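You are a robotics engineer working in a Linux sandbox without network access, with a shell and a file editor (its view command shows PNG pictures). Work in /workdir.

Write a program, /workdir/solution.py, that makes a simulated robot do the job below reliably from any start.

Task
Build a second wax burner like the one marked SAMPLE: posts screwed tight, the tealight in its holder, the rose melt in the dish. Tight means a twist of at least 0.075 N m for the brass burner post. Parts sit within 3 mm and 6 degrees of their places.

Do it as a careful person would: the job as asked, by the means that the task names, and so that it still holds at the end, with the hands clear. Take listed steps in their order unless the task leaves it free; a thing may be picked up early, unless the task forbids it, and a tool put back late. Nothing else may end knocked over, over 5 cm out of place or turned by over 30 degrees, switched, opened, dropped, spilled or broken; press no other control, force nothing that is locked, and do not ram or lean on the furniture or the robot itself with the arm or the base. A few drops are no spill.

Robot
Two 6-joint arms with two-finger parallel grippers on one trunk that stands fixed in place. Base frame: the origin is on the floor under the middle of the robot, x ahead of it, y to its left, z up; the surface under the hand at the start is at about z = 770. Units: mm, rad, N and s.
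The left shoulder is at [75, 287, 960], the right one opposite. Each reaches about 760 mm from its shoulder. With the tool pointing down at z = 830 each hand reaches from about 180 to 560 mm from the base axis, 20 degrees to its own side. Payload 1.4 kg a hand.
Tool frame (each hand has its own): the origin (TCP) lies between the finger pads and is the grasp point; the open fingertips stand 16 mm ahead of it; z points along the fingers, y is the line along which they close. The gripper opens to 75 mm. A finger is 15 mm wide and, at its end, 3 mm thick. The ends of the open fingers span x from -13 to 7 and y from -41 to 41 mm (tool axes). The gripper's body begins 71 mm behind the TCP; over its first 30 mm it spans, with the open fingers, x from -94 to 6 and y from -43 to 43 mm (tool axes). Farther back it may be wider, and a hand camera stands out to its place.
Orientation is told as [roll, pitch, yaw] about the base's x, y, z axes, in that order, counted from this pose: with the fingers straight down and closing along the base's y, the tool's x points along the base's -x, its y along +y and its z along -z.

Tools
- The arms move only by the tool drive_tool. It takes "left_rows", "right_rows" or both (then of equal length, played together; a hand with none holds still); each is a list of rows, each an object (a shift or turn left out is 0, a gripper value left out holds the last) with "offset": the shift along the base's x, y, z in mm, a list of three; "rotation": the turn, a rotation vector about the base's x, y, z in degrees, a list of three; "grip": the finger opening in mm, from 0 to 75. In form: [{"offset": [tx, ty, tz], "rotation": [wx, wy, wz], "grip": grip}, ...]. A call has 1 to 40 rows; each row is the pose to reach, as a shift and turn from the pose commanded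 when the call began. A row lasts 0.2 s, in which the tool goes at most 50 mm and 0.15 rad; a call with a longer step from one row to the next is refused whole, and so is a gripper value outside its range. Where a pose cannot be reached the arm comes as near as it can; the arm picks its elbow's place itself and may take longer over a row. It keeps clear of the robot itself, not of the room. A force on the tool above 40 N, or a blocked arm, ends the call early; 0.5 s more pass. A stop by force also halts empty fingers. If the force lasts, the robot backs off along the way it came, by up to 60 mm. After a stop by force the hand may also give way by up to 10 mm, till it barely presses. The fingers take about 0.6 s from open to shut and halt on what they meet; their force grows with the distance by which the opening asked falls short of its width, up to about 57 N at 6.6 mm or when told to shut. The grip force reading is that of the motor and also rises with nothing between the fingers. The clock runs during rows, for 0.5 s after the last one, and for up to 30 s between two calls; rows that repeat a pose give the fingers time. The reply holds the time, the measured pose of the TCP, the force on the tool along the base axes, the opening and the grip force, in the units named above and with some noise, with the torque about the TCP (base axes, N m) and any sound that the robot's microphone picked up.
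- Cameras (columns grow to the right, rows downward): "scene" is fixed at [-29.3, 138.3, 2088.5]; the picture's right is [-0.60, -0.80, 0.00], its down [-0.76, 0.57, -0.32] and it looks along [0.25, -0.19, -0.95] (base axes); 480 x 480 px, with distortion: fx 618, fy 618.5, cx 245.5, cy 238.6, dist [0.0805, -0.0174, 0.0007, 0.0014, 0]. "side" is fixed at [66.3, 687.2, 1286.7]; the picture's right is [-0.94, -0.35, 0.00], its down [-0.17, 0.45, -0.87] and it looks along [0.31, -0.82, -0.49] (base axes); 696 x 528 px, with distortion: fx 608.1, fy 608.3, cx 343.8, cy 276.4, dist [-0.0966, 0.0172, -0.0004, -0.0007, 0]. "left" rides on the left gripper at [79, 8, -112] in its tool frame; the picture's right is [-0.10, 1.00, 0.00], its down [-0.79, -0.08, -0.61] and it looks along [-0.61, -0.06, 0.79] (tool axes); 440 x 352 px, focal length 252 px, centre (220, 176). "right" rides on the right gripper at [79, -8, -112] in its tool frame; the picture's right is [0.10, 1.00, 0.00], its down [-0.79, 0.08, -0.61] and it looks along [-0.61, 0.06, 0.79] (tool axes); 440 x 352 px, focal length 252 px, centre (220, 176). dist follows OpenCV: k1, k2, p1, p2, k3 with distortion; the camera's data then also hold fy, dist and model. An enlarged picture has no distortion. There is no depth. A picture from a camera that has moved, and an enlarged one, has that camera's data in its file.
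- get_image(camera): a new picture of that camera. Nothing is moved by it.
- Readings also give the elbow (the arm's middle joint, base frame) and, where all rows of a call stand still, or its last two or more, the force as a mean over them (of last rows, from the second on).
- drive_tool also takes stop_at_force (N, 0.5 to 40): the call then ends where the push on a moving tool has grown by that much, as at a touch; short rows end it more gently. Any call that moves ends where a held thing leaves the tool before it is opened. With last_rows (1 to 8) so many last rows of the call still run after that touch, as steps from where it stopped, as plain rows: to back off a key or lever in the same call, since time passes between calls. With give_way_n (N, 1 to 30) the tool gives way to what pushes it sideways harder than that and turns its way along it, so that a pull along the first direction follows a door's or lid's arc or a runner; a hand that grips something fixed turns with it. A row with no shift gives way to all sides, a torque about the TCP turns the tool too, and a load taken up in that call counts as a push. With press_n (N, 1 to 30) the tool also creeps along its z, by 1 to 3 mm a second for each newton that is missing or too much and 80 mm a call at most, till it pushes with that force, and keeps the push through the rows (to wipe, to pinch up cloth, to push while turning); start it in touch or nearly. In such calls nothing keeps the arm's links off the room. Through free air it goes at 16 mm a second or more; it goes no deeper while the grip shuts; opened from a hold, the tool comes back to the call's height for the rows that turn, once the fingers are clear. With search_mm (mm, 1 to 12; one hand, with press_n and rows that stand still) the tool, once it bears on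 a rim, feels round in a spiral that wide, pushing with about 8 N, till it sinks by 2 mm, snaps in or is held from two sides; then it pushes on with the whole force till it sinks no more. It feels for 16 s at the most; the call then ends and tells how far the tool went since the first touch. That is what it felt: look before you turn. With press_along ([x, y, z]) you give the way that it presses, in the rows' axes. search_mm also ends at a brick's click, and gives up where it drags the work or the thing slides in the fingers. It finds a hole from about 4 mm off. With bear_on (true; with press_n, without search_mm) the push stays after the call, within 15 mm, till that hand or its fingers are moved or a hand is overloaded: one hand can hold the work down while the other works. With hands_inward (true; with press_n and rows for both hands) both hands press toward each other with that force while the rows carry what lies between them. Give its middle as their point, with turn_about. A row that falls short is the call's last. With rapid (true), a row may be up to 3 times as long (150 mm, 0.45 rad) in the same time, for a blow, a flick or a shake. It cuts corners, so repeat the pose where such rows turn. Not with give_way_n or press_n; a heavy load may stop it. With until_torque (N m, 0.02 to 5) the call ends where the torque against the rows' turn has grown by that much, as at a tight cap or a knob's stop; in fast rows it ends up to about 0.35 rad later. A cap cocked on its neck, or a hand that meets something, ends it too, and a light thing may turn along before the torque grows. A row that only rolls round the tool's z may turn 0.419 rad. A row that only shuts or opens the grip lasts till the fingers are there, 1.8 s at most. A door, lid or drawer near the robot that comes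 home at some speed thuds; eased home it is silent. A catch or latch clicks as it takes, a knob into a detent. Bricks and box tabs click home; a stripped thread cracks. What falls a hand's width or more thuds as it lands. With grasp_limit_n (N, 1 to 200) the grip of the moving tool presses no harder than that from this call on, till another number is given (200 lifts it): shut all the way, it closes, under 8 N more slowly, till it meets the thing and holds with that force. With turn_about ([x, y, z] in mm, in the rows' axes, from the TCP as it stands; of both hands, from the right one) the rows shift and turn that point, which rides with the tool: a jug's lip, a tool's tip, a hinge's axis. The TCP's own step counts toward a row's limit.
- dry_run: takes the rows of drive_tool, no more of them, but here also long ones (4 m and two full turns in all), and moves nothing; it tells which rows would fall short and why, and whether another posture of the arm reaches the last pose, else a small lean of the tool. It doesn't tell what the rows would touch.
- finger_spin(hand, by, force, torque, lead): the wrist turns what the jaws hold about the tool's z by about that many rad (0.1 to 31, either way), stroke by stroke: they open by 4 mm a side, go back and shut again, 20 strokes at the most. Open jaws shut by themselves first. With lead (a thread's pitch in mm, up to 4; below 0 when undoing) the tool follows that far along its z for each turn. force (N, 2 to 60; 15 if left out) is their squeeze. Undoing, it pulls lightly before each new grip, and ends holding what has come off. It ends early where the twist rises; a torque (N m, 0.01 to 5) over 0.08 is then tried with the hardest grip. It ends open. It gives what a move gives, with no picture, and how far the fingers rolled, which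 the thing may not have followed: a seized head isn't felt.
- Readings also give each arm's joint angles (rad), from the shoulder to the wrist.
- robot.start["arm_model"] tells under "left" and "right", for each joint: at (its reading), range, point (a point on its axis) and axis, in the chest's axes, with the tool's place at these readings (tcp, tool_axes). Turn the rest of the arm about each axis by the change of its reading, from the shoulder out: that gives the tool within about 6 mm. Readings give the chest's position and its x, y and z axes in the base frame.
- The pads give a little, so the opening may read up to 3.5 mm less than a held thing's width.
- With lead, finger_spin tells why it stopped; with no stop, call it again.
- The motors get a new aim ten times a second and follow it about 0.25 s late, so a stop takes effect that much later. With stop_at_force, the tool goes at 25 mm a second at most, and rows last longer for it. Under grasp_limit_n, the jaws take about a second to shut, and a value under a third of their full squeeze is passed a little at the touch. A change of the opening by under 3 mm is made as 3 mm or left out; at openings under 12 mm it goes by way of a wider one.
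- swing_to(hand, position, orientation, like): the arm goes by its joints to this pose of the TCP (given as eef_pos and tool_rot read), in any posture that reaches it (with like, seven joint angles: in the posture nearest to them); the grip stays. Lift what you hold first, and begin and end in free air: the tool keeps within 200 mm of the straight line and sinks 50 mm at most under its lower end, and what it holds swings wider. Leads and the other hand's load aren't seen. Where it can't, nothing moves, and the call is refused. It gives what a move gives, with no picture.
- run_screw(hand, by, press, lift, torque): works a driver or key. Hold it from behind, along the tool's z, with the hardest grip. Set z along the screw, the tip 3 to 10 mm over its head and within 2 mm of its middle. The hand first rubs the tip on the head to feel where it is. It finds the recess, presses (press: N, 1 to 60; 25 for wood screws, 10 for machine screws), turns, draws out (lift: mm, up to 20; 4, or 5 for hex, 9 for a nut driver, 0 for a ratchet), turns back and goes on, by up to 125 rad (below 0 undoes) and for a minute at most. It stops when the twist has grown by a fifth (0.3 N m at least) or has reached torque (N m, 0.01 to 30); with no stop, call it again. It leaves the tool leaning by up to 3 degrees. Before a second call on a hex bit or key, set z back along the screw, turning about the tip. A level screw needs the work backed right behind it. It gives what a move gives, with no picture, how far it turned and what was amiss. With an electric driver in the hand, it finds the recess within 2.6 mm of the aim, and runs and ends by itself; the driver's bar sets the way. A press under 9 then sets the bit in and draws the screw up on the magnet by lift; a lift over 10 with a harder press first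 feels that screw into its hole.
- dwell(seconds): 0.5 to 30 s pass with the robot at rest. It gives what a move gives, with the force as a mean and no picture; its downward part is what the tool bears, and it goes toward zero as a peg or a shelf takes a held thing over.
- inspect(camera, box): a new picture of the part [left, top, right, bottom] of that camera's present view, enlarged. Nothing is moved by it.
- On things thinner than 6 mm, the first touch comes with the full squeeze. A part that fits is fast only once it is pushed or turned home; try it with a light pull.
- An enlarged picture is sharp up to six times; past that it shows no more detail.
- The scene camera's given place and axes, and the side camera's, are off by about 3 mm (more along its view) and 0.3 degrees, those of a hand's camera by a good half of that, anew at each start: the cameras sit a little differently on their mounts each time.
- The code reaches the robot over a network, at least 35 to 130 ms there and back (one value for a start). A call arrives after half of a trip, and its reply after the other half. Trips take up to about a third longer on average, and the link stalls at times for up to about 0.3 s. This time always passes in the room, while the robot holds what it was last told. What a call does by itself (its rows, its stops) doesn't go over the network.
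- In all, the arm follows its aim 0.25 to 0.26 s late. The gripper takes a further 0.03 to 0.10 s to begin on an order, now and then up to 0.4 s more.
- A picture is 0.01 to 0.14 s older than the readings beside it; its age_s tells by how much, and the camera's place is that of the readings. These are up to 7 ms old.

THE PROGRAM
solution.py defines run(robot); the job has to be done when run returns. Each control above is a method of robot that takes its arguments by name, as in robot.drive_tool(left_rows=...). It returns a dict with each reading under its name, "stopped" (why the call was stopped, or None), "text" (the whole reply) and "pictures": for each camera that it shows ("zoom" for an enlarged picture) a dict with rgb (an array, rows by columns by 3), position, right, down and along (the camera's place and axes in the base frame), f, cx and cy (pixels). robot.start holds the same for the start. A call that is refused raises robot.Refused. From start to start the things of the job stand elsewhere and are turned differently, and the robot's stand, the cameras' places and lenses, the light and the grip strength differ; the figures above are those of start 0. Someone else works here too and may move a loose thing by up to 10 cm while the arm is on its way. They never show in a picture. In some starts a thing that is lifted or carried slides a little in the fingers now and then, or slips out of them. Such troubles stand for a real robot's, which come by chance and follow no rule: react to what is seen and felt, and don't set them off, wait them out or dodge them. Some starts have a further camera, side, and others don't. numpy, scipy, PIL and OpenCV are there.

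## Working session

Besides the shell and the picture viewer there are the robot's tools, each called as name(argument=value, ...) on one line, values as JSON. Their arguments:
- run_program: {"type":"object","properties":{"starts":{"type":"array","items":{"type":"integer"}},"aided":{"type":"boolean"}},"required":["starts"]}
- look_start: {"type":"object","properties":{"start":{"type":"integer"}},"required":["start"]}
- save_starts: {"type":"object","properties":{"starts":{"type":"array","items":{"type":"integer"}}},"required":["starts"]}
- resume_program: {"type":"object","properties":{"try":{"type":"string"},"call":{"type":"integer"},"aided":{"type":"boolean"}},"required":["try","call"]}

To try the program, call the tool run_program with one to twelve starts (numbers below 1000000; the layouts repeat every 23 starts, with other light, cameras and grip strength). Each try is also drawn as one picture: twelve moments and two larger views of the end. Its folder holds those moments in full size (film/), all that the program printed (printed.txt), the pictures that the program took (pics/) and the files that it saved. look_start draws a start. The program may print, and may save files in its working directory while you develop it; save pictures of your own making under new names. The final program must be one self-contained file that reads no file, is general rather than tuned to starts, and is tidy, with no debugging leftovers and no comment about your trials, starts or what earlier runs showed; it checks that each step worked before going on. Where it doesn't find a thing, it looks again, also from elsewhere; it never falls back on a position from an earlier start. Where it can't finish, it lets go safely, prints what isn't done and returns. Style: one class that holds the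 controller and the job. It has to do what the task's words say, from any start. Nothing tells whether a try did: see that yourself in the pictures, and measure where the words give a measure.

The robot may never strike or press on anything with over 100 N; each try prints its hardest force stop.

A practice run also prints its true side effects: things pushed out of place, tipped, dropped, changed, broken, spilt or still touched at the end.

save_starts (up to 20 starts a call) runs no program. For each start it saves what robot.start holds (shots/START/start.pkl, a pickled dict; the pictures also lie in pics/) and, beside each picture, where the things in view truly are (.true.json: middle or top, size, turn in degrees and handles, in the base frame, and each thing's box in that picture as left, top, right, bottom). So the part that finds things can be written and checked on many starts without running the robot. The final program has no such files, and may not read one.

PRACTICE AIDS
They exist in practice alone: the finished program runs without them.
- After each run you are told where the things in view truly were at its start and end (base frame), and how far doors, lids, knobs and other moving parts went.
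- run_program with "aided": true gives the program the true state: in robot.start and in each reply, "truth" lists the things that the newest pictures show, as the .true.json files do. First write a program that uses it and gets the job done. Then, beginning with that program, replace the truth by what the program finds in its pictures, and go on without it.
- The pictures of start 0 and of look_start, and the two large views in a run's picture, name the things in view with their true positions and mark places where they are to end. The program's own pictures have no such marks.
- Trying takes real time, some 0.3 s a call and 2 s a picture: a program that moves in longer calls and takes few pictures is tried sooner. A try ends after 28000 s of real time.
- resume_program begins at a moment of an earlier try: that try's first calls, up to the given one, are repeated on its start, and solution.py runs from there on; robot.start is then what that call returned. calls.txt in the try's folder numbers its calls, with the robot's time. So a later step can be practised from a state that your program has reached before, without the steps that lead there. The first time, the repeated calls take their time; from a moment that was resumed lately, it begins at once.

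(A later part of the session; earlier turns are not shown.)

```bash
cd /workdir; cat src/d_finding.py
```

```text
    # ------------------------------------------------------------ finding things

    def riders(self, part):
        return [other for other in self.parts.values() if other.carrier is part]

    def family(self, part):
        return [part] + [member for rider in self.riders(part) for member in self.family(rider)]

    def note(self, part, frame):
        """Notes where a part is, and with it all that it carries."""
        part.pose = frame
        for rider in self.riders(part):
            self.note(rider, None if frame is None else frame @ rider.local)

    def looks_of(self, part):
        return joined(SHAPES[part.kind], [(self.looks_of(rider), rider.local) for rider in self.riders(part)])

    def covers(self, view, part):
        """The other things that may hide a part in this view."""
        family = self.family(part)
        result = [(SHAPES[other.kind], other.pose) for other in self.parts.values()
                  if other.pose is not None and not any(other is member for member in family)]
        load = view.arm.load
        return result + ([(SHAPES[load.kind], view.tool @ view.arm.hold)] if load and load is not part else [])

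    def marks_of(self, part):
        if part.kind == 'ring':
            return [SHAPES['hole']] * 3
        if part.kind != 'base':
            return None
        posts = [rider for rider in self.riders(part) if rider.kind == 'post']
        tall = joined(shape(0, 0), [(SHAPES['post'], upright(0, 0, SEATS['post'][1]))])
        return [tall if any(gap(post.local, upright(*stud)) < 5 for post in posts) else SHAPES['stud'] for stud in STUDS]

    def symmetry(self, part):
        """The least turn after which a part looks the same."""
        posts = [rider.local for rider in self.riders(part) if rider.kind == 'post']
        if part.kind == 'block':
            return 180 if sum(local[0, 3] for local in posts) ** 2 < 100 else 360
        return 360 if part.kind == 'sample' or len(posts) % 3 else 120

    def turns_of(self, part):
        """The turns at which to look for a part that may lie any way round."""
        marked = part.kind == 'block' or any(rider.kind == 'post' for rider in self.riders(part))
        return range(0, self.symmetry(part), 10) if marked else [0]

    @staticmethod
    def resting(part):
        """A part's pose, made to stand level or to lie flat where it nearly does."""
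        frame, model, lean = part.pose, SHAPES[part.kind], lean_of(part.pose)
        if lean < 50:
            return frame if lean > 5 else levelled(frame, frame[2, 3])
        middle, yaw = carry(frame, (0, 0, model.height / 2)), np.degrees(np.arctan2(frame[1, 2], frame[0, 2]))
        if part.kind == 'post' and abs(lean - 90) < 4 and middle[2] < TABLE + model.radius + 3:
            lean, middle[2] = 90, TABLE + model.radius
        return lying(*middle, yaw, lean) @ pose((0, 0, -model.height / 2))

    @staticmethod
    def is_askew(part):
        """Whether a loose part leans, lies on its side, or lies on something."""
        return part.pose is not None and not part.carrier and (lean_of(part.pose) > 5 or part.pose[2, 3] > TABLE + 3.5)

    def spread_of(self, part):
        if self.is_askew(part):
            return 2, 2, 2, 1.5, 1.5, 2 if part.kind == 'ring' else 0.01
        return 4, 4, 1.5 if part.carrier or part.kind == 'base' else 0.5, 0.3, 0.3, {'base': 2, 'ring': 2, 'block': 6}.get(part.kind, 0.01)

    def recognise(self, view, part, guesses, reach, spread=None):
        """A part's fit in a view, within reach of the guessed poses; None if it does not show there."""
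        seen = examine(view, self.looks_of(part), guesses, grid(reach, reach, 3 + reach / 80),
                       spread or self.spread_of(part), self.covers(view, part), self.marks_of(part))
        return seen if seen and seen.score > 0.42 else None

    def close_up(self, arm, part, frame, margin):
        model = self.looks_of(part)
        return self.snap(arm, carry(frame, (0, 0, model.height / 2)), np.hypot(model.radius, model.height / 2) + margin)

    def locate(self, arm, part, guesses=None, spread=None):
        """Measures a part's place anew from where the hand is, looking wider if it has been moved; gives the view or None."""
        guess = self.resting(part) if part.carrier or self.is_askew(part) else levelled(part.pose, TABLE)
        view = self.close_up(arm, part, guess, 35 if guesses else 12)
        seen = self.recognise(view, part, guesses or [guess], 9, spread)
        if not seen or seen.match < 0.7:
            fits = [fit(view, self.looks_of(part), one, spread or self.spread_of(part), self.covers(view, part), 4)
                    for one in guesses or [guess]]
            seen = max([one for one in fits if one.match > 0.62 and one.shown > 0.2] + [seen] * bool(seen),
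                       key=lambda one: one.match, default=None)
        if not seen and not (part.carrier or guesses or self.is_askew(part)):
            turned = [guess @ upright(0, 0, 0, wrap(turn)) for turn in self.turns_of(part)]
            wide = self.recognise(self.snap(arm), part, turned, 120)
            view = wide and self.close_up(arm, part, wide.pose, 12)
            seen = wide and self.recognise(view, part, [wide.pose], 9)
        if not seen:
            return None
        turn = yaw_of(inverse(guess) @ seen.pose)
        self.note(part, seen.pose @ upright(0, 0, 0, wrap(turn, self.symmetry(part)) - turn))
        return view

    def keep_sight(self, arm, part, *hints):
        """Like locate, but a part that does not show counts as lost."""
        view = self.locate(arm, part, *hints)
        if view is None:
            self.lost.append(part)
            raise Trouble(f'the {part.name} is not where it was')
        return view

    def visit(self, part, *wishes):
        """Takes a hand to look at a part from near by; gives its arm."""
        arm, stance = self.viewpoint(part, *wishes)
        self.travel(arm, stance, None if arm.load else 75)
        return arm

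    def lookouts(self, cells):
        """Stances from which to survey the counter, each with its arm and the cells that it shows."""
        result = []
        for arm in [arm for arm in self.arms if not arm.load]:
            stances = box((250, 310, 370, 430), arm.side * np.arange(-80, 430, 100), (960, 1020, 1080))
            stances = np.array([[*place, heading, tilt, 0] for place in stances for heading in (-45, 0, 45) for tilt in (0, 15, 30, 42)])
            view = make_view(self.robot.start['pictures'][arm.name], arm.eye, np.eye(4), 75)
            for stance in stances[self.clearance(arm, stances, 75) > 25]:
                local = carry(inverse(frames(stance)), cells[:, None] + circle(50, 0, 5))
                shown = (sample(view.free, project(view, local)) > 0.5).all(1)
                result.append((arm, stance, shown * np.clip(2.5 - np.linalg.norm(local[:, 0], axis=1) / 220, 0, 1)))
        return result

    def search(self, parts, around=(450, 0), spread=None, fallen=False):
        """Looks over the counter from ever new places until these parts are found; fallen ones may lie anyhow."""
        for arm in self.arms:
            self.withdraw(arm)
        for part in parts:
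            self.note(part, None)
        middle, half = self.counter.mean(0), np.ptp(self.counter, axis=0) / 2
        cells = grid(*half - 25, 30) + [*middle, TABLE + 15]
        worth = 0.15 + np.exp(-np.sum((cells[:, :2] - around) ** 2, 1) / 200 ** 2)
        lookouts = self.lookouts(cells)
        last = self.arms[0]
        for _ in range(18):
            missing = [part for part in parts if part.pose is None]
            if not missing or not lookouts:
                break
            last, stance, shown = lookouts.pop(np.argmax([worth @ shown * (1 if arm is last else 0.75) for arm, _, shown in lookouts]))
            self.travel(last, stance, 75)
            worth *= 1 - 0.9 * shown
            view = self.snap(last)
            for part in missing:
                if part.kind != 'post':
                    self.spot(view, part, spread, 0.62 if fallen else 0)
                if fallen and part.pose is None:
                    self.spot_fallen(view, part)
            for part in missing:
                if part.pose is not None and not spread and not self.is_askew(part) and not self.locate(self.visit(part, last), part):
                    self.note(part, None)
        missing = [part.name for part in parts if part.pose is None]
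        if missing:
            raise Trouble('not found: ' + ', '.join(missing))

    def look_alikes(self, part):
        """The other known things that share a part's tone."""
        return [(SHAPES[other.kind], other.pose) for other in self.parts.values() if other.pose is not None and other is not part
                and (other.kind == 'sample' or SHAPES[other.kind].paint[0][0] == SHAPES[part.kind].paint[0][0])]

    def counter_shifts(self, view, step):
        """A grid over as much of the counter as a view shows."""
        shifts = grid(*np.ptp(self.counter, axis=0) / 2, step) + [*self.counter.mean(0), 0]
        return shifts[sample(view.free, project(view, shifts + [0, 0, TABLE + 15])) > 0.5]

    def spot(self, view, part, spread, least):
        """Takes a closer look at the places in a survey picture where a part may stand."""
        turns = self.turns_of(part)
        shifts = self.counter_shifts(view, 4 if len(turns) == 1 else 8)
        known = [one for other in self.parts.values() if other.pose is not None for one in self.bulk(other)]
        shifts = shifts[distances(np.c_[shifts + [0, 0, TABLE], np.zeros(len(shifts))][:, None], known) > 8]
        if not len(shifts):
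            return
        guesses = [upright(0, 0, yaw=turn) for turn in turns]
        for guess in likely_poses(without(view, self.look_alikes(part)), self.looks_of(part), guesses, shifts, count=2):
            seen = self.recognise(self.close_up(view.arm, part, guess, 25), part, [guess], 20, spread)
            if seen and seen.shown > 0.55 and seen.score > least:
                self.note(part, levelled(seen.pose, TABLE))
                return

    def spot_fallen(self, view, part):
        """Looks in a survey picture for a part that may lie anyhow, and measures it with a second view from another side."""
        model, alikes, shifts = SHAPES[part.kind], self.look_alikes(part), self.counter_shifts(view, 5)
        if part.kind == 'post':
            guesses = [lying(0, 0, TABLE + 12, yaw) @ pose((0, 0, -48)) for yaw in range(0, 360, 15)] + [upright(0, 0, TABLE + 12)]
        else:
            guesses = [upright(0, 0, TABLE + height) for height in (0, 20, 60, 115)]
            guesses += [pose((0, 0, TABLE + model.radius / 4), 0.25 * unit(way)) for way in range(0, 360, 45)]
        found = likely_poses(without(view, alikes), model, guesses, shifts, count=1) if len(shifts) else []
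        if not found:
            return
        first, part.pose = self.close_up(view.arm, part, found[0], 25), found[0]
        ray = carry(found[0], (0, 0, model.height / 2)) - view.camera[:3, 3]
        try:
            arm = self.visit(part, view.arm, 20, ray / np.linalg.norm(ray))
            depths = np.outer(np.arange(TABLE - 15, TABLE + 140, 2) - found[0][2, 3], ray / ray[2])
            found = likely_poses(without(self.snap(arm), alikes), model, found, depths, count=1)
            if found:
                sights = [(one, self.covers(one, part)) for one in (first, self.close_up(arm, part, found[0], 25))]
                found = place_freely(sights, model, carry(found[0], (0, 0, model.height / 2)), 50 if part.kind == 'ring' else 180)
            if not found:
                self.withdraw(arm)
        finally:
            part.pose = None
        if found:
            self.note(part, found[0])

    # ------------------------------------------------------------ getting to know the arms and the place

    def find_camera_mount(self, arm):
        """Corrects a hand camera's place by where it sees its own fingers."""
        for tilt in (None, 25, 10):
            if tilt:
                self.travel(arm, np.array([330, 200 * arm.side, 960, 0, tilt, 0]))
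            view = self.snap(arm)
            view.free[2:-2, 2:-2] = 1
            seen = fit(view, SHAPES['fingers'], view.tool, (3, 3, 3, 0.1, 0.1, 0.1), reach=3.5)
            if seen.match > 0.75:
                arm.eye = inverse(seen.pose) @ view.camera
                return
        raise Trouble(f'the {arm.name} camera does not show its fingers')

    def calibrate(self, count, spread):
        """Works out both arms' errors from views of the base; tells whether the views agree."""
        sightings = []
        for arm in self.arms:
            for stance in self.varied_views(arm, self.base.pose[:3, 3] + [0, 0, 15], count):
                self.travel(arm, stance, 75)
                view = self.close_up(arm, self.base, self.base.pose, 10 + 2 * spread[0])
                sightings.append(Record(view=view, spot=len(self.spots),
                                        seen=self.recognise(view, self.base, [self.base.pose], 4 * spread[0], spread)))
        before = [arm.errors for arm in self.arms], list(self.spots)
        self.spots.append(self.base.pose)
        self.adjust(self.sightings + sightings)
        for sighting in sightings:
            view = sighting.view
            view.camera = self.true_pose(view.arm, view.read) @ view.arm.eye
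            view.inward = inverse(view.camera)
            seen = fit(view, self.looks_of(self.base), self.spots[-1], (3, 3, 3, 1, 1, 2), self.covers(view, self.base), 2)
            sighting.seen = seen if seen.match > 0.55 and seen.shown > 0.6 else None
        if all(sum(bool(one.seen) for one in sightings if one.view.arm is arm) >= 0.7 * count for arm in self.arms):
            self.sightings += sightings
            self.adjust(self.sightings)
            self.note(self.base, self.spots[-1])
            return True
        for arm, errors in zip(self.arms, before[0]):
            arm.errors = errors
        self.spots = before[1]
        return False

    def adjust(self, sightings):
        """Fits the arms' errors and the base's places to the sightings.

        An arm pointing down reads its fingertips' place well in the middle of its range, and their height all round.
        """
        usual = np.r_[np.radians([0.4, 0.5, 0.7, 2.5, 2.5, 2.5]), 12, 10, 6, np.radians([0.4, 1.0])]
        noise = np.diag(np.r_[0.6, 0.6, 0.4, np.radians([0.1, 0.1, 1.0])] ** 2)
        terms = [(int(one.view.arm is self.arms[1]), one.spot, self.read_angles(one.view.arm, one.view.read),
                  one.view.arm.eye @ one.view.inward @ one.seen.pose, np.linalg.cholesky(np.linalg.inv(one.seen.doubt + noise)).T)
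                 for one in sightings if one.seen]
        anchors = [(which, frames([x, y * arm.side, 880, 0, 0, 0]), np.array([level, level, 1.0]))
                   for which, arm in enumerate(self.arms) for x, y, level in ((430, 280, 1.2), (330, 100, 4), (280, 400, 4))]
        anchors = [(which, self.read_angles(self.arms[which], tool), tool[:3, 3], doubt) for which, tool, doubt in anchors]

        def unpack(values):
            return values[:22].reshape(2, 11) * usual, [upright(x, y, TABLE, yaw) for x, y, yaw in values[22:].reshape(-1, 3)]

        def misfit(values):
            errors, spots = unpack(values)
            result = [values[:22]]
            for which, angles, place, doubt in anchors:
                result.append((true_tool(self.arms[which].side, angles, errors[which])[:3, 3] - place) / doubt)
            for which, spot, angles, seen, weights in terms:
                miss = inverse(spots[spot]) @ true_tool(self.arms[which].side, angles, errors[which]) @ seen
                result.append(weights @ np.r_[miss[:3, 3], -miss[1, 2], miss[0, 2], np.radians(wrap(yaw_of(miss), 120))])
            return np.concatenate(result)

        start = np.concatenate([arm.errors / usual for arm in self.arms] + [[*spot[:2, 3], yaw_of(spot)] for spot in self.spots])
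        errors, self.spots = unpack(least_squares(misfit, start, loss='soft_l1', f_scale=1.5, ftol=1e-4).x)
        for arm, values in zip(self.arms, errors):
            arm.errors = values

    def learn_arms(self):
        rough = (12, 12, 12, 4, 4, 2)
        for arm in self.arms:
            self.find_camera_mount(arm)
        self.search([self.base], spread=rough)
        if not self.calibrate(9, rough):
            raise Trouble('the views of the base do not agree')

    def find_things(self):
        if self.parts['sample'].pose is None:
            self.search([self.parts['sample']], (650, -230))
        self.lay_out()
        self.search([part for part in self.parts.values() if part.pose is None and not part.carrier])

    def lay_out(self):
        """Notes the furniture, which stands in a fixed way round the sample."""
        x, y = self.parts['sample'].pose[:2, 3]
        self.counter = np.array([[x - 377, y - 290], [x + 83, y + 640]])
        self.furniture = {
            'counter': prism(upright(x, y), TABLE - 0.5, half=(2000, 2000), bottom=-1000),
            'back wall': prism(upright(x + 575, y), 2000, half=(500, 2000)),
            'shelf': prism(upright(x + 398, y), 2000, half=(500, 2000), bottom=TABLE + 311),
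            'side panel': prism(upright(x + 360, y + 660), 2000, half=(500, 30)),
            'jug': prism(upright(x - 218, y - 353), TABLE + 125, 75),
            'things beyond the jug': prism(upright(x, y - 680), TABLE + 300, half=(400, 250))}
```

```bash
cd /workdir; sed -n 88,150p src/b_vision.py
```

```text
    'stud': shape(3, 29, rims=[(0, 0, 20, 3.05), (0, 0, 28.6, 2)], walls=[(0, 0, 3, 21, 27.5)], solids=[(0, 0, 0, 3, 20, 27.6)]),
    'hole': shape(4.5, 11, rims=[(0, 0, 11, 4.3)]),
    'fingers': shape(0, 0, fuzz=1e-4, lines=[[(x, side * y, z) for x, y, z in line] for side in (1, -1) for line in (
        ((-10.6, 37.5, 10), (-34.4, 37.5, -25)), ((6, 40.7, 10), (6, 43.9, -8)), ((6, 45.4, -14), (6, 57.1, -42)))]),
}
# Where each part belongs: the part that carries it, and the height of its foot there.
SEATS = {'holder': ('base', 16.0), 'post': ('base', 20.0), 'tealight': ('holder', 5.0), 'ring': ('base', 105.0),
         'dish': ('ring', -0.4), 'rose': ('dish', 4.0)}
THREAD, PITCH, STUD_TOP = 4.0, 1.0, 28.6
# How each part is handled. opening: of the fingers before they take it; width: between them; force: their squeeze;
# heights: above its foot, where they may take it; tilts: of the hand; stages: the heights above its seat at which
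# the hand looks and corrects on the way down; sway: the height from which it circles, the depth to which it presses
# and the circle's radius; surround: the height of what stands round it in its seat. The first choices are the best.
HANDLING = {kind: Record(**dict(zip(('opening', 'width', 'force', 'heights', 'tilts', 'stages', 'sway', 'surround'), values)))
            for kind, values in {
                'holder': (68, 48, 25, (7, 11), (20, 10, 30, 0, 40), (40, 13), (8, 5, 2.5), 4),
                'post': (36, 15, 57, (60, 42, 78), (30, 20, 40, 10, 50), (31, 18), (8, 7, 2.5), 0),
                'tealight': (58, 38, 6, (11.5,), (6, 2, 12), (112, 50, 17), None, 11),
                'ring': (50, 32.5, 25, (3.7,), (20, 10, 30, 0, 40), (38, 18), (13, 3, 2), 0),
                'dish': (75, 62, 18, (15,), (20, 10, 30, 0, 40), (40, 16), (6, 3, 2), 11.4),
                'rose': (45, 31, 6, (14, 20), (15, 5, 25, 35), (45, 12), None, 0),
                'stud': (24, 5.7, 57, (3.5,), (30, 20, 40, 10), (), None, 0)}.items()}
# Further tilts, for putting a part down on the counter only: to fetch it from afar, and to turn it up or round if it lies.
FAR_TILTS, LYING_TILTS = (25, 40, 47, 53), (62, 54, 70, 115, -65)
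LIFT = {'post': 24}
RELEASE = 9
TIGHT = 0.12
TURNS = np.arange(0, 360, 10)
CRAMPED, ROOMY, FAIR = 3.0, 16.0, 17.0
FOOTPRINTS = {'block': (85, 30), 'sample': (80, 70)}
BLOCK_HOLES = [upright(x, 0, 6) for x in (-55, 0, 55)]
SHAPES['base'] = joined(SHAPES['base'], [(SHAPES['stud'], upright(x, y, 0)) for x, y in STUDS])
SHAPES['sample'] = joined(shape(105, 151, paint=[('white', box([-72], (-38, -12, 12, 38), (12, 34)))]), [
    (SHAPES['base'], upright(11, 0, 6)), (SHAPES['holder'], upright(11, 0, 22)), (SHAPES['ring'], upright(11, 0, 111)),
    (SHAPES['dish'], upright(11, 0, 110)), *[(SHAPES['post'], upright(11 + x, y, 26)) for x, y in STUDS]])


def outline(model, eye):
    """Points on a shape's edges as seen from eye, and the edges' directions there."""
    points, ways = [], []
    for x, y, z, radius in model.rims:
        count = 48 if model.ragged else max(24, int(1.6 * radius))
        points.append(circle(radius, z, count, x, y))
        ways.append(np.cross([0, 0, 1], circle(1, 0, count)))
    lines = list(model.lines)
    for (x, y, radius, low, high), side in product(model.walls, (1, -1)):
        away = max(np.hypot(eye[0] - x, eye[1] - y), radius)
        foot = [x, y, 0] + radius * unit(np.degrees(np.arctan2(eye[1] - y, eye[0] - x) + side * np.arccos(radius / away)))
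        lines.append((foot + [0, 0, low], foot + [0, 0, high]))
    for one, other in np.array(lines, float):
        length = np.linalg.norm(other - one)
        points.append(np.linspace(one, other, int(np.clip(length / 2.5, 5, 40))))
        ways.append(np.tile((other - one) / length, (len(points[-1]), 1)))
    points, ways = np.vstack(points), np.vstack(ways)
    if model.ragged:
        rays = (points - eye) @ np.linalg.svd([eye])[2].T
        outer = np.sort(cv2.convexHull(np.float32(rays[:, 1:] / rays[:, :1]) * 100, returnPoints=False).ravel())
        return points[outer], ways[outer]
    return points, ways


def hidden(points, eye, things):
    """Which points lie behind one of the things, each a shape and its pose."""
```

```bash
cd /workdir; cat src/c_motion.py
```

```text
class BurnerBuilder:
    """The controller and the job."""

    def __init__(self, robot):
        self.robot = robot
        self.readings = dict(robot.start)
        self.parts = {name: Record(name=name, kind=name.split()[0], pose=None, carrier=None, local=None, done=False)
                      for name in ('sample', 'base', 'block', 'post 1', 'post 2', 'post 3', 'dish', 'holder', 'tealight',
                                   'rose', 'ring')}
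        for number, hole in enumerate(BLOCK_HOLES, 1):
            post = self.parts[f'post {number}']
            post.carrier, post.local = self.parts['block'], hole
        self.base = self.parts['base']
        self.counter = np.array([[255, -520], [865, 520.0]])
        self.sightings, self.spots, self.lost, self.setbacks = [], [], [], []
        self.work = self.busy = None
        self.furniture = {'anything far': prism(upright(1020, 0), 2000, half=(500, 2000))}
        self.arms = []
        for name, side in SIDES.items():
            arm = Record(name=name, side=side, errors=np.zeros(11), opening=75.0, load=None, hold=None, woods=[])
            arm.sent = self.read_pose(arm)
            arm.mount = inverse(arm.sent) @ self.camera_of(robot.start['pictures'][name])
            arm.eye = arm.mount
            self.arms.append(arm)

    # ------------------------------------------------------------ readings and motion

    @staticmethod
    def camera_of(picture):
        left, _, right = np.linalg.svd(np.array([picture['right'], picture['down'], picture['along']]).T)
        return pose(picture['position'], left @ right)

    def read_pose(self, arm):
        turn = Rotation.from_euler('xyz', self.readings[arm.name + '_tool_rot']).as_matrix()
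        return pose(self.readings[arm.name + '_eef_pos'], turn @ DOWN)

    @staticmethod
    def read_angles(arm, read):
        angles = solve_arm(arm.side, read[None])[0][0]
        if np.isnan(angles).any():
            raise Trouble(f'the {arm.name} arm is at the end of its reach')
        return angles

    def true_pose(self, arm, read):
        """Where the tool is when it reads so."""
        return true_tool(arm.side, self.read_angles(arm, read), arm.errors)

    def pose_to_send(self, arm, true):
        angles = self.read_angles(arm, inverse(stand(arm.side, arm.errors)) @ true) - arm.errors[:6]
        return tool_at(arm.side, angles - sag(angles - sag(angles)))

    def tool(self, arm):
        return self.true_pose(arm, self.read_pose(arm))

    def stance(self, arm):
        return stance_of(self.tool(arm))

    def drive(self, arm, rows, **options):
        self.busy = arm
        reply = self.robot.drive_tool(**{arm.name + '_rows': rows}, **options)
        self.readings.update(reply)
        return reply['stopped']

    def move(self, arm, stances, step=30.0, turn=6.5, in_touch=False, **options):
        """Goes through these stances; returns why it was stopped, or None.

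        In free air the rows start from the measured pose, which takes out the arm's lag.
        In touch they go on from the last aim, so that the pressure stays known.
        """
        if not in_touch:
            arm.sent = self.read_pose(arm)
        path = between([stance_of(self.true_pose(arm, arm.sent)), *stances], step, turn)
        aims = [self.pose_to_send(arm, frame) for frame in frames(path)]
        for first in range(0, len(aims), 40):
            rows = [{'offset': (aim[:3, 3] - arm.sent[:3, 3]).tolist(),
                     'rotation': Rotation.from_matrix(aim[:3, :3] @ arm.sent[:3, :3].T).as_rotvec(degrees=True).tolist()}
                    for aim in aims[first:first + 40]]
            stopped = self.drive(arm, rows, **options)
            if stopped:
                arm.sent = self.read_pose(arm)
                return stopped
            arm.sent = aims[first + len(rows) - 1]
        return None

    def go(self, arm, stances, **options):
        stopped = self.move(arm, stances, **options)
        if stopped:
            raise Trouble(f'the {arm.name} arm was stopped: {stopped}')

    def settle(self, arm, goal, within=0.5, tries=12, step=8.0):
        """Goes to a nearby stance and corrects until the readings agree with it; gives what the tool or its load is off."""
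        point, strain = arm.hold[:3, 3] if arm.load else np.zeros(3), np.zeros(3)
        for _ in range(tries):
            way = np.linalg.norm((goal - self.stance(arm))[:3])
            self.go(arm, [goal], step=min(step, way / 3.5 + 0.01), turn=3)
            miss = carry(self.tool(arm), point) - carry(frames(goal), point)
            if np.linalg.norm(miss * [1, 1, 0.5]) < within and np.linalg.norm((self.stance(arm) - goal)[3:]) < 2 * within:
                break
            strain += miss
            if np.linalg.norm(strain) > 24:
                raise Trouble(f'the {arm.name} hand is held up by something')
        return miss

    def set_grip(self, arm, opening, force=200):
        self.drive(arm, [{'grip': opening}], grasp_limit_n=force)
        arm.opening = self.readings[arm.name + '_opening']

    # ------------------------------------------------------------ keeping clear

    def obstacles(self, skip=()):
        known = {part.name: self.bulk(part) for part in self.parts.values() if part.pose is not None}
        if len(known) + sum(bool(arm.load) for arm in self.arms) < len(self.parts):
            known['anything unseen'] = [prism(upright(0, 0), TABLE + 130, half=(2000, 2000))]
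        known.update({name: [one] for name, one in self.furniture.items()})
        return [one for name, prisms in known.items() if name not in skip for one in prisms]

    @staticmethod
    def bulk(part):
        """The obstacles that stand for a part."""
        model, frame, foot = SHAPES[part.kind], part.pose, part.pose[2, 3]
        if part.kind in FOOTPRINTS:
            return [prism(frame, foot + model.height, half=FOOTPRINTS[part.kind])]
        if lean_of(frame) > 5:
            axis = carry(frame, np.linspace((0, 0, 0), (0, 0, model.height), 2 + int(model.height / model.radius / 2)))
            return [prism(pose(point), point[2] + model.radius * np.hypot(*frame[:2, 2]), model.radius) for point in axis]
        if part.kind == 'base':
            return [prism(frame, foot + 19.5, 64)] + [prism(frame @ upright(x, y), foot + STUD_TOP, 3) for x, y in STUDS]
        if part.kind == 'post':
            return [prism(frame, foot + 85, 7.5), prism(frame, foot + model.height, 3)]
        return [prism(frame, foot + model.height, model.radius)]

    def clearance(self, arm, stances, opening, skip=(), load=None):
        """How far the arm, and a load given as (kind, pose in the tool), stay from all things; below 0: not possible."""
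        stances = np.asarray(stances, float)
        tools = frames(stances.reshape(-1, 6))
        shoulder = stand(arm.side, arm.errors)
        angles, links = solve_arm(arm.side, inverse(shoulder) @ tools)
        links[..., :3] = carry(shoulder, links[..., :3])
        read = angles - arm.errors[:6]
        play = 150 * np.c_[read - JOINT_LOW, JOINT_HIGH - read, angles[:, 2] - JOINT_LOW[2]].min(1)
        able = play > -15
        balls = hand_balls(opening)
        size = len(balls)
        if load:
            model = SHAPES[load[0]]
            skin = [model.radius * unit(angle) + [0, 0, z] for angle in range(0, 360, int(np.clip(700 / model.radius, 10, 90)))
                    for z in np.linspace(0, model.height, 2 + int(model.height) // 30)]
            balls = np.vstack([balls, np.c_[carry(load[1], skin), np.zeros(len(skin))]])
        tools = tools[able]
        hand = np.tile(balls, (len(tools), 1, 1))
        hand[..., :3] = balls[:, :3] @ tools[:, :3, :3].transpose(0, 2, 1) + tools[:, None, :3, 3]
        result = np.full(len(able), -99.0)
        room = np.minimum(play[able], distances(np.concatenate([hand, links[able]], 1), self.obstacles(skip)))
        result[able] = np.minimum(room, 6 * ((hand[:, :size, 2] - balls[:size, 3]).min(1) - TABLE))
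        return result.reshape(stances.shape[:-1])

    def route(self, arm, start, goal, opening, load=None):
        """The shortest way between two stances, by way of at most two raised or drawn-back ones; None if there is none."""
        def room(stances):
            return self.clearance(arm, stances, opening, (), load)

        def length(one, other):
            way = other - one
            return np.linalg.norm(way * [1, 1, 1.5, 1, 1, 1]) + np.linalg.norm(way[:2]) * max(0, TABLE + 75 - min(one[2], other[2])) / 40

        def stations(end):
            inward = np.array([60, 300 * arm.side, end[2]]) - end[:3]
            ways = [unit(180), -unit(end[3]), inward / np.linalg.norm(inward)]
            spots = np.unique([shifted(end, way * back + [0, 0, rise]) for way in ways for back in (0, 50, 110, 180, 250)
                               for rise in (0, 12, 35, 70, 115, 160)], axis=0)
            homes = [[x, y * arm.side, 970, -25 * arm.side, *(end[4:] if load else (20, 0))] for x in (290, 350) for y in (30, 200)]
            spots = np.vstack([spots, homes])
            return spots[room(spots) >= need - 0.01]

        def roomy(stances, margin):
            """Which stances keep a margin; near the ends a smaller one will do."""
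            ramps = ends - 1 + 0.2 * np.linalg.norm(stances[:, None] - [start, goal], axis=2)
            return room(stances) >= ramps.min(1).clip(None, margin)

        def is_free(one, other):
            key = (*one, *other)
            if key not in known:
                known[key] = roomy(between([one, other], 9, 4), margin).all()
            return known[key]

        ends = room([start, goal])
        if ends[1] < 0:
            return None
        if load and np.linalg.norm((goal - start)[:2]) > 60:
            way = self.low_way(start, goal, load, lambda stances: roomy(stances, 19))
            if way is not None and roomy(between([start, *way], 9, 4), 12).all():
                return way
        for margin in (14, 5, 1.5):
            known, need = {}, min(margin, *ends)
            pairs = sorted(product(stations(start), stations(goal)),
                           key=lambda pair: length(start, pair[0]) + length(*pair) + length(pair[1], goal))
            for one, other in pairs:
                if is_free(start, one) and is_free(other, goal) and is_free(one, other):
                    return [one, other, goal]
        return None

    def low_way(self, start, goal, load, roomy):
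        """A way that keeps a load low and over the bare counter as far as it can, where a fall does it the least harm."""
        way, spacing = goal - start, 22.0
        low, high = np.minimum(way[:3], 0) / spacing - [5, 5, 0], np.maximum(way[:3], 0) / spacing + [5, 5, 4]
        shifts = spacing * box(*map(np.arange, low.round(), high.round() + 1))
        near, far = np.linalg.norm(shifts, axis=1), np.linalg.norm(shifts - way[:3], axis=1)
        stances = start + np.c_[shifts, np.outer(near / (near + far), way[3:])]
        feet = (frames(stances) @ load[1])[:, :3, 3]
        shadows = np.c_[feet[:, :2], np.tile([TABLE, SHAPES[load[0]].radius + 10], (len(feet), 1))][:, None]
        over = distances(shadows, self.obstacles(self.furniture)) < 0
        costs = 1 + (feet[:, 2] - TABLE) / 40 + 5 * over + 8 * (feet[:, 0] < self.counter[0, 0] + 50)
        numbers = cheapest_way(shifts, np.where(roomy(stances), costs, np.inf), np.argmin(near), np.argmin(far), spacing)
        if numbers is None:
            return None
        path = np.array([start, *stances[numbers[1:-1]], goal])
        return [*(path[:-2] + 2 * path[1:-1] + path[2:]) / 4, goal]

    def travel(self, arm, goal, opening=None):
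        """Takes a hand to a stance by a free way, with the other one out of the way."""
        for other in self.arms:
            if other is not arm:
                self.park(other)
        if opening and opening < arm.opening - 3:
            self.set_grip(arm, opening)
        self.follow(arm, goal)
        if opening and opening > arm.opening + 3:
            self.set_grip(arm, opening)

    def follow(self, arm, goal):
        load = arm.load and (arm.load.kind, arm.hold)
        way = self.route(arm, self.stance(arm), goal, arm.opening, load)
        if way is None:
            raise Trouble(f'the {arm.name} arm has no free way')
        self.go(arm, way, step=18 if arm.load else 30)

    def withdraw(self, arm):
        """Lifts a hand above all that may stand on the counter."""
        stance = self.stance(arm)
        if stance[2] < 950:
            goals = np.array([[stance[0] - back, stance[1], 975, *stance[3:]] for back in range(0, 251, 50)]
                             + [[320, stance[1], 975, 0, 20, 0], [320, 200 * arm.side, 975, 0, 20, 0]])
            self.follow(arm, goals[np.argmax(self.clearance(arm, goals, arm.opening) > 15)])

    def park(self, arm):
        rest = np.array([270, 400 * arm.side, 980, 0, 15, 0.0])
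        if np.linalg.norm(self.stance(arm) - rest) > 50:
            self.follow(arm, rest)

    # ------------------------------------------------------------ looking

    def snap(self, arm, point=None, radius=0.0):
        """A view from a hand's camera: the whole picture, or one enlarged round a point."""
        if point is None:
            picture = self.robot.get_image(camera=arm.name)['pictures'][arm.name]
        else:
            whole = self.robot.start['pictures'][arm.name]
            size = np.array(whole['rgb'].shape[1::-1])
            local = carry(inverse(self.tool(arm) @ arm.eye), point)
            depth = max(local[2], 30)
            half = size * np.clip(radius * whole['f'] / depth * np.linalg.norm(local) / depth / size[1], 1 / 10, 1 / 2)
            middle = np.clip([whole['cx'], whole['cy']] + whole['f'] * local[:2] / depth, half, size - half)
            box = np.r_[middle - half, middle + half].round().astype(int).tolist()
            picture = self.robot.inspect(camera=arm.name, box=box)['pictures']['zoom']
        read = self.camera_of(picture) @ inverse(arm.mount)
        tool = self.true_pose(arm, read)
        view = make_view(picture, tool @ arm.eye, tool, arm.opening)
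        if len(arm.woods) < 15:
            arm.woods.append(wood_tone(view))
        view.arm, view.read, view.tool, view.wood = arm, read, tool, np.median(arm.woods, 0)
        return view

    @staticmethod
    def aimed(arm, point, distance, heading, tilt, bank=0.0):
        """The stance from which a hand's camera sees a point at that distance, clear of the fingers."""
        stance = np.array([0, 0, 0, heading, tilt, bank], float)
        sight = arm.eye[:3, 3] + distance * np.array([-np.sin(0.33), 0, np.cos(0.33)])
        return shifted(stance, point - carry(frames(stance), sight))

    def viewpoint(self, part, arm=None, tilt=20, unlike=None):
        """An arm, by preference the given one, and its stance for a near look at a part, across a given ray if any."""
        model = self.looks_of(part)
        point, ideal = carry(part.pose, (0, 0, model.height / 2)), 170 + model.radius
        choices = np.array(list(product(ideal + np.array([0, 50, 110, 180, 260]), range(-120, 121, 15), range(0, 41, 10))))
        best = Record(cost=np.inf)
        for one in self.arms:
            stances = np.array([self.aimed(one, point, *choice) for choice in choices])
            room = self.clearance(one, stances, 75, (), one.load and (one.load.kind, one.hold))
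            costs = (choices[:, 0] + 4 * np.abs(choices[:, 2] - tilt) - 20 * self.merit(one, stances, room.clip(None, 22) - 15)
                     + 120 * (one is not arm) + 1000 * bool(one.load) + 1000 * (stances[:, 0] < 220))
            if unlike is not None:
                rays = point - (frames(stances) @ one.eye)[:, :3, 3]
                costs += 900 * (rays @ unlike / np.linalg.norm(rays, axis=1)).clip(0.65)
            if costs.min() < best.cost:
                best = Record(cost=costs.min(), arm=one, stance=stances[np.argmin(costs)])
        if not np.isfinite(best.cost):
            raise Trouble(f'no hand can look at the {part.name}')
        return best.arm, best.stance

    def varied_views(self, arm, point, count):
        """Stances that see a point with the joints set as differently as possible, in a short round."""
        stances = np.array([self.aimed(arm, point, *choice) for choice in product(
            (170, 210, 260, 320, 380), range(-120, 121, 15), range(-15, 50, 10), (-20, 0, 20))])
        sight = point - (frames(stances) @ arm.eye)[:, :3, 3]
        slanted = np.hypot(sight[:, 0], sight[:, 1]) > -0.3 * sight[:, 2]
        stances = stances[(self.clearance(arm, stances, 75) > 22) & (stances[:, 0] > 230) & slanted]
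        angles = solve_arm(arm.side, frames(stances))[0] * [2, 1.5, 1, 1, 1, 0.7]
        chosen = [np.argmin(np.linalg.norm(angles - np.median(angles, 0), axis=1))]
        while len(chosen) < count:
            chosen.append(np.argmax(np.linalg.norm(angles[:, None] - angles[chosen], axis=2).min(1)))
        tour = [chosen.pop(0)]
        while chosen:
            tour.append(chosen.pop(np.argmin(np.linalg.norm(stances[chosen] - stances[tour[-1]], axis=1))))
        return stances[tour]
```

```bash
cd /workdir; cat src/e_planning.py
```

```text
    # ------------------------------------------------------------ planning

    @staticmethod
    def hold_of(kind, tilt, height, side=0, toppled=False):
        """A part's pose in the tool's frame when the hand takes it upright at heading 0."""
        tool = frames([0, 0, 0, 0, tilt, 0])
        if kind == 'post':
            pinch = (-2, 0, 13) if toppled else (0, 0, 2)
        else:
            pinch = (0, 0, 9) if toppled else (min(4, 0.15 * tilt), 0, 15)
        tool[:3, 3] = [0, 43.7 * side, height] - tool[:3, :3] @ pinch
        return inverse(tool)

    def holds(self, kind, far=False, toppled=False):
        """The ways to hold a part, and a small cost for each."""
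        heights, tilts = HANDLING[kind].heights, HANDLING[kind].tilts
        tilts = LYING_TILTS if toppled else tilts + tuple(tilt for tilt in FAR_TILTS * far if tilt > max(tilts))
        choices = list(product(tilts, heights, (1, -1) if kind == 'ring' else (0,)))
        return (np.array([self.hold_of(kind, *choice, toppled) for choice in choices]),
                np.array([0.6 * tilts.index(tilt) + heights.index(height) for tilt, height, _ in choices]))

    @staticmethod
    def stances_at(frame, turns, holds):
        """The hand's stances at a part's pose, for each hold and each turn about the part's axis."""
        tools = frame @ np.array([upright(0, 0, 0, turn) for turn in turns]) @ np.linalg.inv(holds)[:, None]
        return np.array([[stance_of(tool) for tool in row] for row in tools])

    def least_room(self, arm, stances, shifts, opening, skip, slack=0):
        """For each stance the least clearance over some shifts of it, counted up to ROOMY."""
        room = np.full(stances.shape[:-1], ROOMY)
        for shift in shifts:
            able = room >= CRAMPED
            if able.any():
                moved = stances + np.concatenate([np.broadcast_to(shift, (*room.shape, 3)), np.zeros((*room.shape, 3))], -1)
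                room[able] = np.minimum(room[able], self.clearance(arm, moved[able], opening, skip) + slack)
        return room

    def merit(self, arm, stances, room):
        """How good stances are: roomy, facing away from the shoulder, level, and unlike those that have led to trouble."""
        ahead = np.degrees(np.arctan2(stances[..., 1] - 300 * arm.side, stances[..., 0] - 60))
        merits = np.where(room >= CRAMPED, room - np.abs(wrap(stances[..., 3] - ahead)) / 40 - np.abs(stances[..., 5]) / 8, -np.inf)
        for stance in [stance for one, stance in self.setbacks if one is arm]:
            merits = merits - 8 * np.exp(-np.sum(((stances - stance) / [80, 80, 150, 35, 15, 30]) ** 2, -1))
        return merits

    def outlook(self, arm, stances, point):
        """A merit for how much of the base the hand's camera shows, with no other post in the way of a point."""
        cameras = frames(stances) @ arm.eye
        local = (carry(self.base.pose, circle(64, 20)) - cameras[..., None, :3, 3]) @ cameras[..., :3, :3]
        merits = 10 * np.all(np.abs(local[..., :2]) < [0.85, 0.68] * local[..., 2:], -1).mean(-1)
        posts = [self.bulk(part)[0] for part in self.riders(self.base) if part.kind == 'post' and gap(part.pose, pose(point)) > 20]
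        if posts:
            eyes = cameras[..., :3, 3].reshape(-1, 3)
            lines = np.concatenate([np.linspace(eyes, point + [0, 0, rise], 14, axis=1) for rise in (0, 40)], 1)
            merits += distances(np.dstack([lines, 0 * lines[..., 0]]), posts).clip(0, 14).reshape(merits.shape) - 14
        return merits - 10

    def names_under(self, thing):
        return [thing.carrier.name, *self.names_under(thing.carrier)] if thing.carrier else []

    def approaches(self, arm, stances, opening, part):
        """For each grasping stance, the merit of the best way to it, and that way as the shift to its start."""
        skip = {'counter', part.name, *self.names_under(part)}
        there = self.least_room(arm, stances, [(0, 0, 0), (0, 0, LIFT.get(part.kind, 16))], opening, skip)
        able = there >= CRAMPED
        merits, ways = np.full(there.shape, -np.inf), np.zeros((*there.shape, 3))
        for cost, (back, rise) in enumerate(((0, 48), (0, 80), (35, 38), (60, 60), (60, 14), (105, 14))):
            way = [0, 0, rise] - back * unit(stances[able][:, 3])
            room = np.minimum(self.least_room(arm, stances[able], [way / 3, way * 2 / 3], opening, skip),
                              self.least_room(arm, stances[able], [way], opening, {'counter'}))
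            merit = self.merit(arm, stances[able], np.minimum(room, there[able])) - 0.7 * cost
            ways[able] = np.where((merit > merits[able])[:, None], way, ways[able])
            merits[able] = np.maximum(merit, merits[able])
        return merits, ways

    def descents(self, arm, part, seat, turns, holds, slack=0):
        """For each hold and turn, the merit of the straight way down to where a part is let go."""
        stances, skip = self.stances_at(self.place_of(seat), turns, holds), {'counter', part.name, *self.names_under(seat)}
        rises = np.linspace([self.drop_height(part.kind, hold, seat) for hold in holds], self.stages(part.kind, seat)[0], 5)
        room = self.least_room(arm, stances, rises[..., None, None] * [0, 0, 1], HANDLING[part.kind].width + RELEASE, skip, slack)
        merits = self.merit(arm, stances, room)
        if 'base' in skip and part.kind in ('post', 'tealight'):
            merits += self.outlook(arm, shifted(stances, (0, 0, 25)), self.place_of(seat)[:3, 3])
        return merits

    def turn_to_put(self, arm, seat):
        """The best turn at which to put a held part in a seat; None if it cannot be put there as it is held."""
        kind = arm.load.kind
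        if seat.carrier and 180 - lean_of(arm.hold) > max(HANDLING[kind].tilts) + 6:
            return None
        turns = TURNS[::12] if kind == 'ring' and seat.carrier else np.arange(0, 360, 5)
        merits = self.descents(arm, arm.load, seat, turns, arm.hold[None], 2)[0]
        return turns[np.argmax(merits)] if np.isfinite(merits.max()) else None

    @staticmethod
    def drop_height(kind, hold, seat):
        """How far above its seat a held part has to stay so that the fingertips touch nothing."""
        tips = carry(inverse(hold), [(6, 0, 16), (-6, 0, 16)])[:, 2].min()
        return max(0, HANDLING[kind].surround + 1 - tips) if seat.carrier else 0

    @staticmethod
    def stages(kind, seat):
        return HANDLING[kind].stages if seat.carrier else (30, 8)

    @staticmethod
    def place_of(seat):
        """A seat is a pose on a carrier, or on the counter if it has none."""
        return seat.carrier.pose @ seat.local if seat.carrier else seat.local

    def plan_transfer(self, part, seat, start=None):
        """The best arm, hold, turn and approach with which to take a part and put it in its seat; None if there is none."""
        own, best = part.pose, None
        start = self.resting(part) if start is None else start
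        if lean_of(start) > 50 and seat.carrier:
            return None
        holds, costs = self.holds(part.kind, not seat.carrier, lean_of(start) > 50)
        costs += [20 * self.drop_height(part.kind, hold, part) for hold in holds]
        part.pose, picks = start, self.stances_at(start, TURNS, holds)
        for arm in self.arms:
            put = self.descents(arm, part, seat, TURNS, holds)
            if part.kind == 'ring' and seat.carrier:
                put = np.tile(put.reshape(len(holds), 3, -1).max(1), 3)
            else:
                put = put.max(1, keepdims=True)
            if np.isfinite(put.max()):
                pick, ways = self.approaches(arm, picks, HANDLING[part.kind].opening, part)
                merits = pick + put - costs[:, None]
                hold, turn = np.unravel_index(np.argmax(merits), merits.shape)
                if merits[hold, turn] > (best.merit if best else -np.inf):
                    best = Record(arm=arm, hold=holds[hold], turn=TURNS[turn], way=ways[hold, turn], merit=merits[hold, turn])
        part.pose = own
        return best

    def free_seats(self, part, near, toppled=False):
        """Seats on the bare counter, away from all things and from the base's way; roomy ones near some poses first."""
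        model = SHAPES[part.kind]
        radius = max(model.radius, toppled * model.height / 2)
        low, high = self.counter[0] + radius + 15, self.counter[1] - [170, 120]
        spots = grid(*(high - low) / 2 - 10, 20) + [*(low + high) / 2, TABLE + 5]
        way = [prism(pose(place), TABLE + 100, 90) for place in np.linspace(self.base.pose[:3, 3], self.work[:3, 3], 9)]
        room = distances(np.c_[spots, np.full(len(spots), radius)][:, None], self.obstacles({'counter', part.name}) + way)
        costs = sum(np.sum((spots - frame[:3, 3]) ** 2, 1) for frame in near) + (10 * (45 - room).clip(0)) ** 2
        chosen = []
        for number in np.argsort(costs):
            if room[number] > 20 and all(np.linalg.norm(spots[number] - other) > 45 for other in chosen):
                chosen.append(spots[number])
        if toppled:
            places = [lying(x, y, TABLE + model.radius, yaw) @ pose((0, 0, -model.height / 2))
                      for x, y, _ in chosen[:8] for yaw in (90, -90, 45, -45)]
        else:
            places = [upright(x, y) for x, y, _ in chosen[:18]]
        return [Record(carrier=None, local=place) for place in places]

    def plan_stop(self, part, near, onward, least):
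        """A seat on the counter to which a part can be taken, and on from there to another seat, if any, with a least merit.

        A toppled part that cannot be stood up as it lies is first laid down another way round.
        """
        def merit(*transfer):
            plan = self.plan_transfer(part, *transfer)
            return plan.merit if plan else -np.inf

        seats = self.free_seats(part, near)
        for wanted in (max(least, FAIR), least):
            for seat in seats:
                if (onward is None or merit(onward, seat.local) > wanted) and merit(seat) > wanted:
                    return seat
        for seat in self.free_seats(part, near, True) if seats and lean_of(part.pose) > 50 else ():
            if merit(seat) > least and any(merit(other, seat.local) > least for other in seats[:3]):
                return seat
        return None

    def blockers(self, spot):
        """The things that are too near to a spot for working on the base there, or that lie on its way to it."""
        way = np.linspace(self.base.pose[:3, 3], spot, 12) + [0, 0, 5]
        balls = np.c_[way, np.r_[50, np.full(10, 70), 100]][None]
        return [part for part in self.parts.values() if part is not self.base and part.carrier is None
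                and part.pose is not None and distances(balls, self.bulk(part))[0] < 0]

    def choose_work_spot(self):
        """A place for the base where a hand can go straight down between the posts, whichever way they stand."""
        spots = grid(80, 240, 20) + [self.counter[0, 0] + 160, 20, TABLE]
        spots = np.vstack([spots, [*self.base.pose[:2, 3], TABLE]])
        skip = set(self.parts) - {'sample'} | {'counter'}

        def room(arm, tilt, rises):
            stances = np.array([[[*spot, heading, tilt, 0] for heading in range(-180, 180, 20)] for spot in spots])
            return self.least_room(arm, stances, [(0, 0, rise) for rise in rises], 45, skip).clip(0)

        straight = np.max([room(arm, 3, (45, 100, 160)) for arm in self.arms], 0).reshape(-1, 3, 6).max(1).min(1)
        slanted = np.min([room(arm, 25, (40, 110, 190)).max(1) for arm in self.arms], 0)
        apart = np.linalg.norm(spots[:, None] - spots, axis=2)
        nearby = np.exp(-(apart / 30) ** 2)
        costs = (10 * (ROOMY - straight) + nearby @ (ROOMY - straight) * 20 / nearby.sum(1) + 3 * (ROOMY - slanted)
                 + 0.15 * apart[-1] + 15 * (apart[-1] > 0))
        for number, spot in enumerate(spots):
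            costs[number] += sum(400 if part.kind in FOOTPRINTS else 25 for part in self.blockers(spot))
            costs[number] += sum(max(0, 150 - gap(pose(spot), post.pose)) for post in self.riders(self.parts['block']))
        return upright(*spots[np.argmin(costs), :2])

    def plan_drag(self, shift):
        """The best grasp of a stud by which to pull the base along a shift."""
        holds, costs = self.holds('stud')
        best = Record(merit=-np.inf)
        for arm, (x, y) in product(self.arms, STUDS):
            local = upright(x, y, SEATS['post'][1])
            stances = self.stances_at(self.base.pose @ local, TURNS, holds)
            merits, ways = self.approaches(arm, stances, HANDLING['stud'].opening, self.base)
            room = self.least_room(arm, stances, [shift / 3, shift * 2 / 3, shift, shift + [0, 0, 30]], 20, {'counter', 'base'})
            leading = self.base.pose[:2, :2] @ (x, y) @ shift[:2] / np.linalg.norm(shift) / 46
            merits += self.merit(arm, stances, room) - costs[:, None] + 20 * leading
            hold, turn = np.unravel_index(np.argmax(merits), merits.shape)
            if merits[hold, turn] > best.merit:
                best = Record(arm=arm, hold=holds[hold] @ inverse(local @ upright(0, 0, 0, TURNS[turn])), turn=0,
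                              way=ways[hold, turn], merit=merits[hold, turn])
        if not np.isfinite(best.merit):
            raise Trouble('no hand can draw the base forward')
        return best

    def plan_strokes(self, post):
        """The arm, hold and approach that allow the longest clockwise stroke round a post."""
        holds = np.array([self.hold_of('post', tilt, 74) for tilt in (12, 22, 2, 32, 42)])
        stances = self.stances_at(self.resting(post), TURNS, holds)
        best = Record(merit=-np.inf)
        for arm in self.arms:
            starts, ways = self.approaches(arm, stances, HANDLING['post'].opening, post)
            room = self.least_room(arm, stances, [(0, 0, 0), (0, 0, 30)], HANDLING['post'].opening, {post.name, 'base'})
            starts += self.outlook(arm, stances, post.pose[:3, 3])
            for steps in range(4, 15):
                swept = np.array([np.roll(self.merit(arm, stances, room), step, 1) for step in range(steps + 1)])
                merits = starts / 2 + swept.min(0) + 0.9 * steps - np.arange(len(holds))[:, None]
                hold, turn = np.unravel_index(np.argmax(merits), merits.shape)
                if merits[hold, turn] > best.merit:
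                    best = Record(arm=arm, hold=holds[hold], turn=TURNS[turn], way=ways[hold, turn], stroke=10 * steps,
                                  merit=merits[hold, turn])
        if not np.isfinite(best.merit):
            raise Trouble(f'no hand can turn {post.name}')
        return best
```

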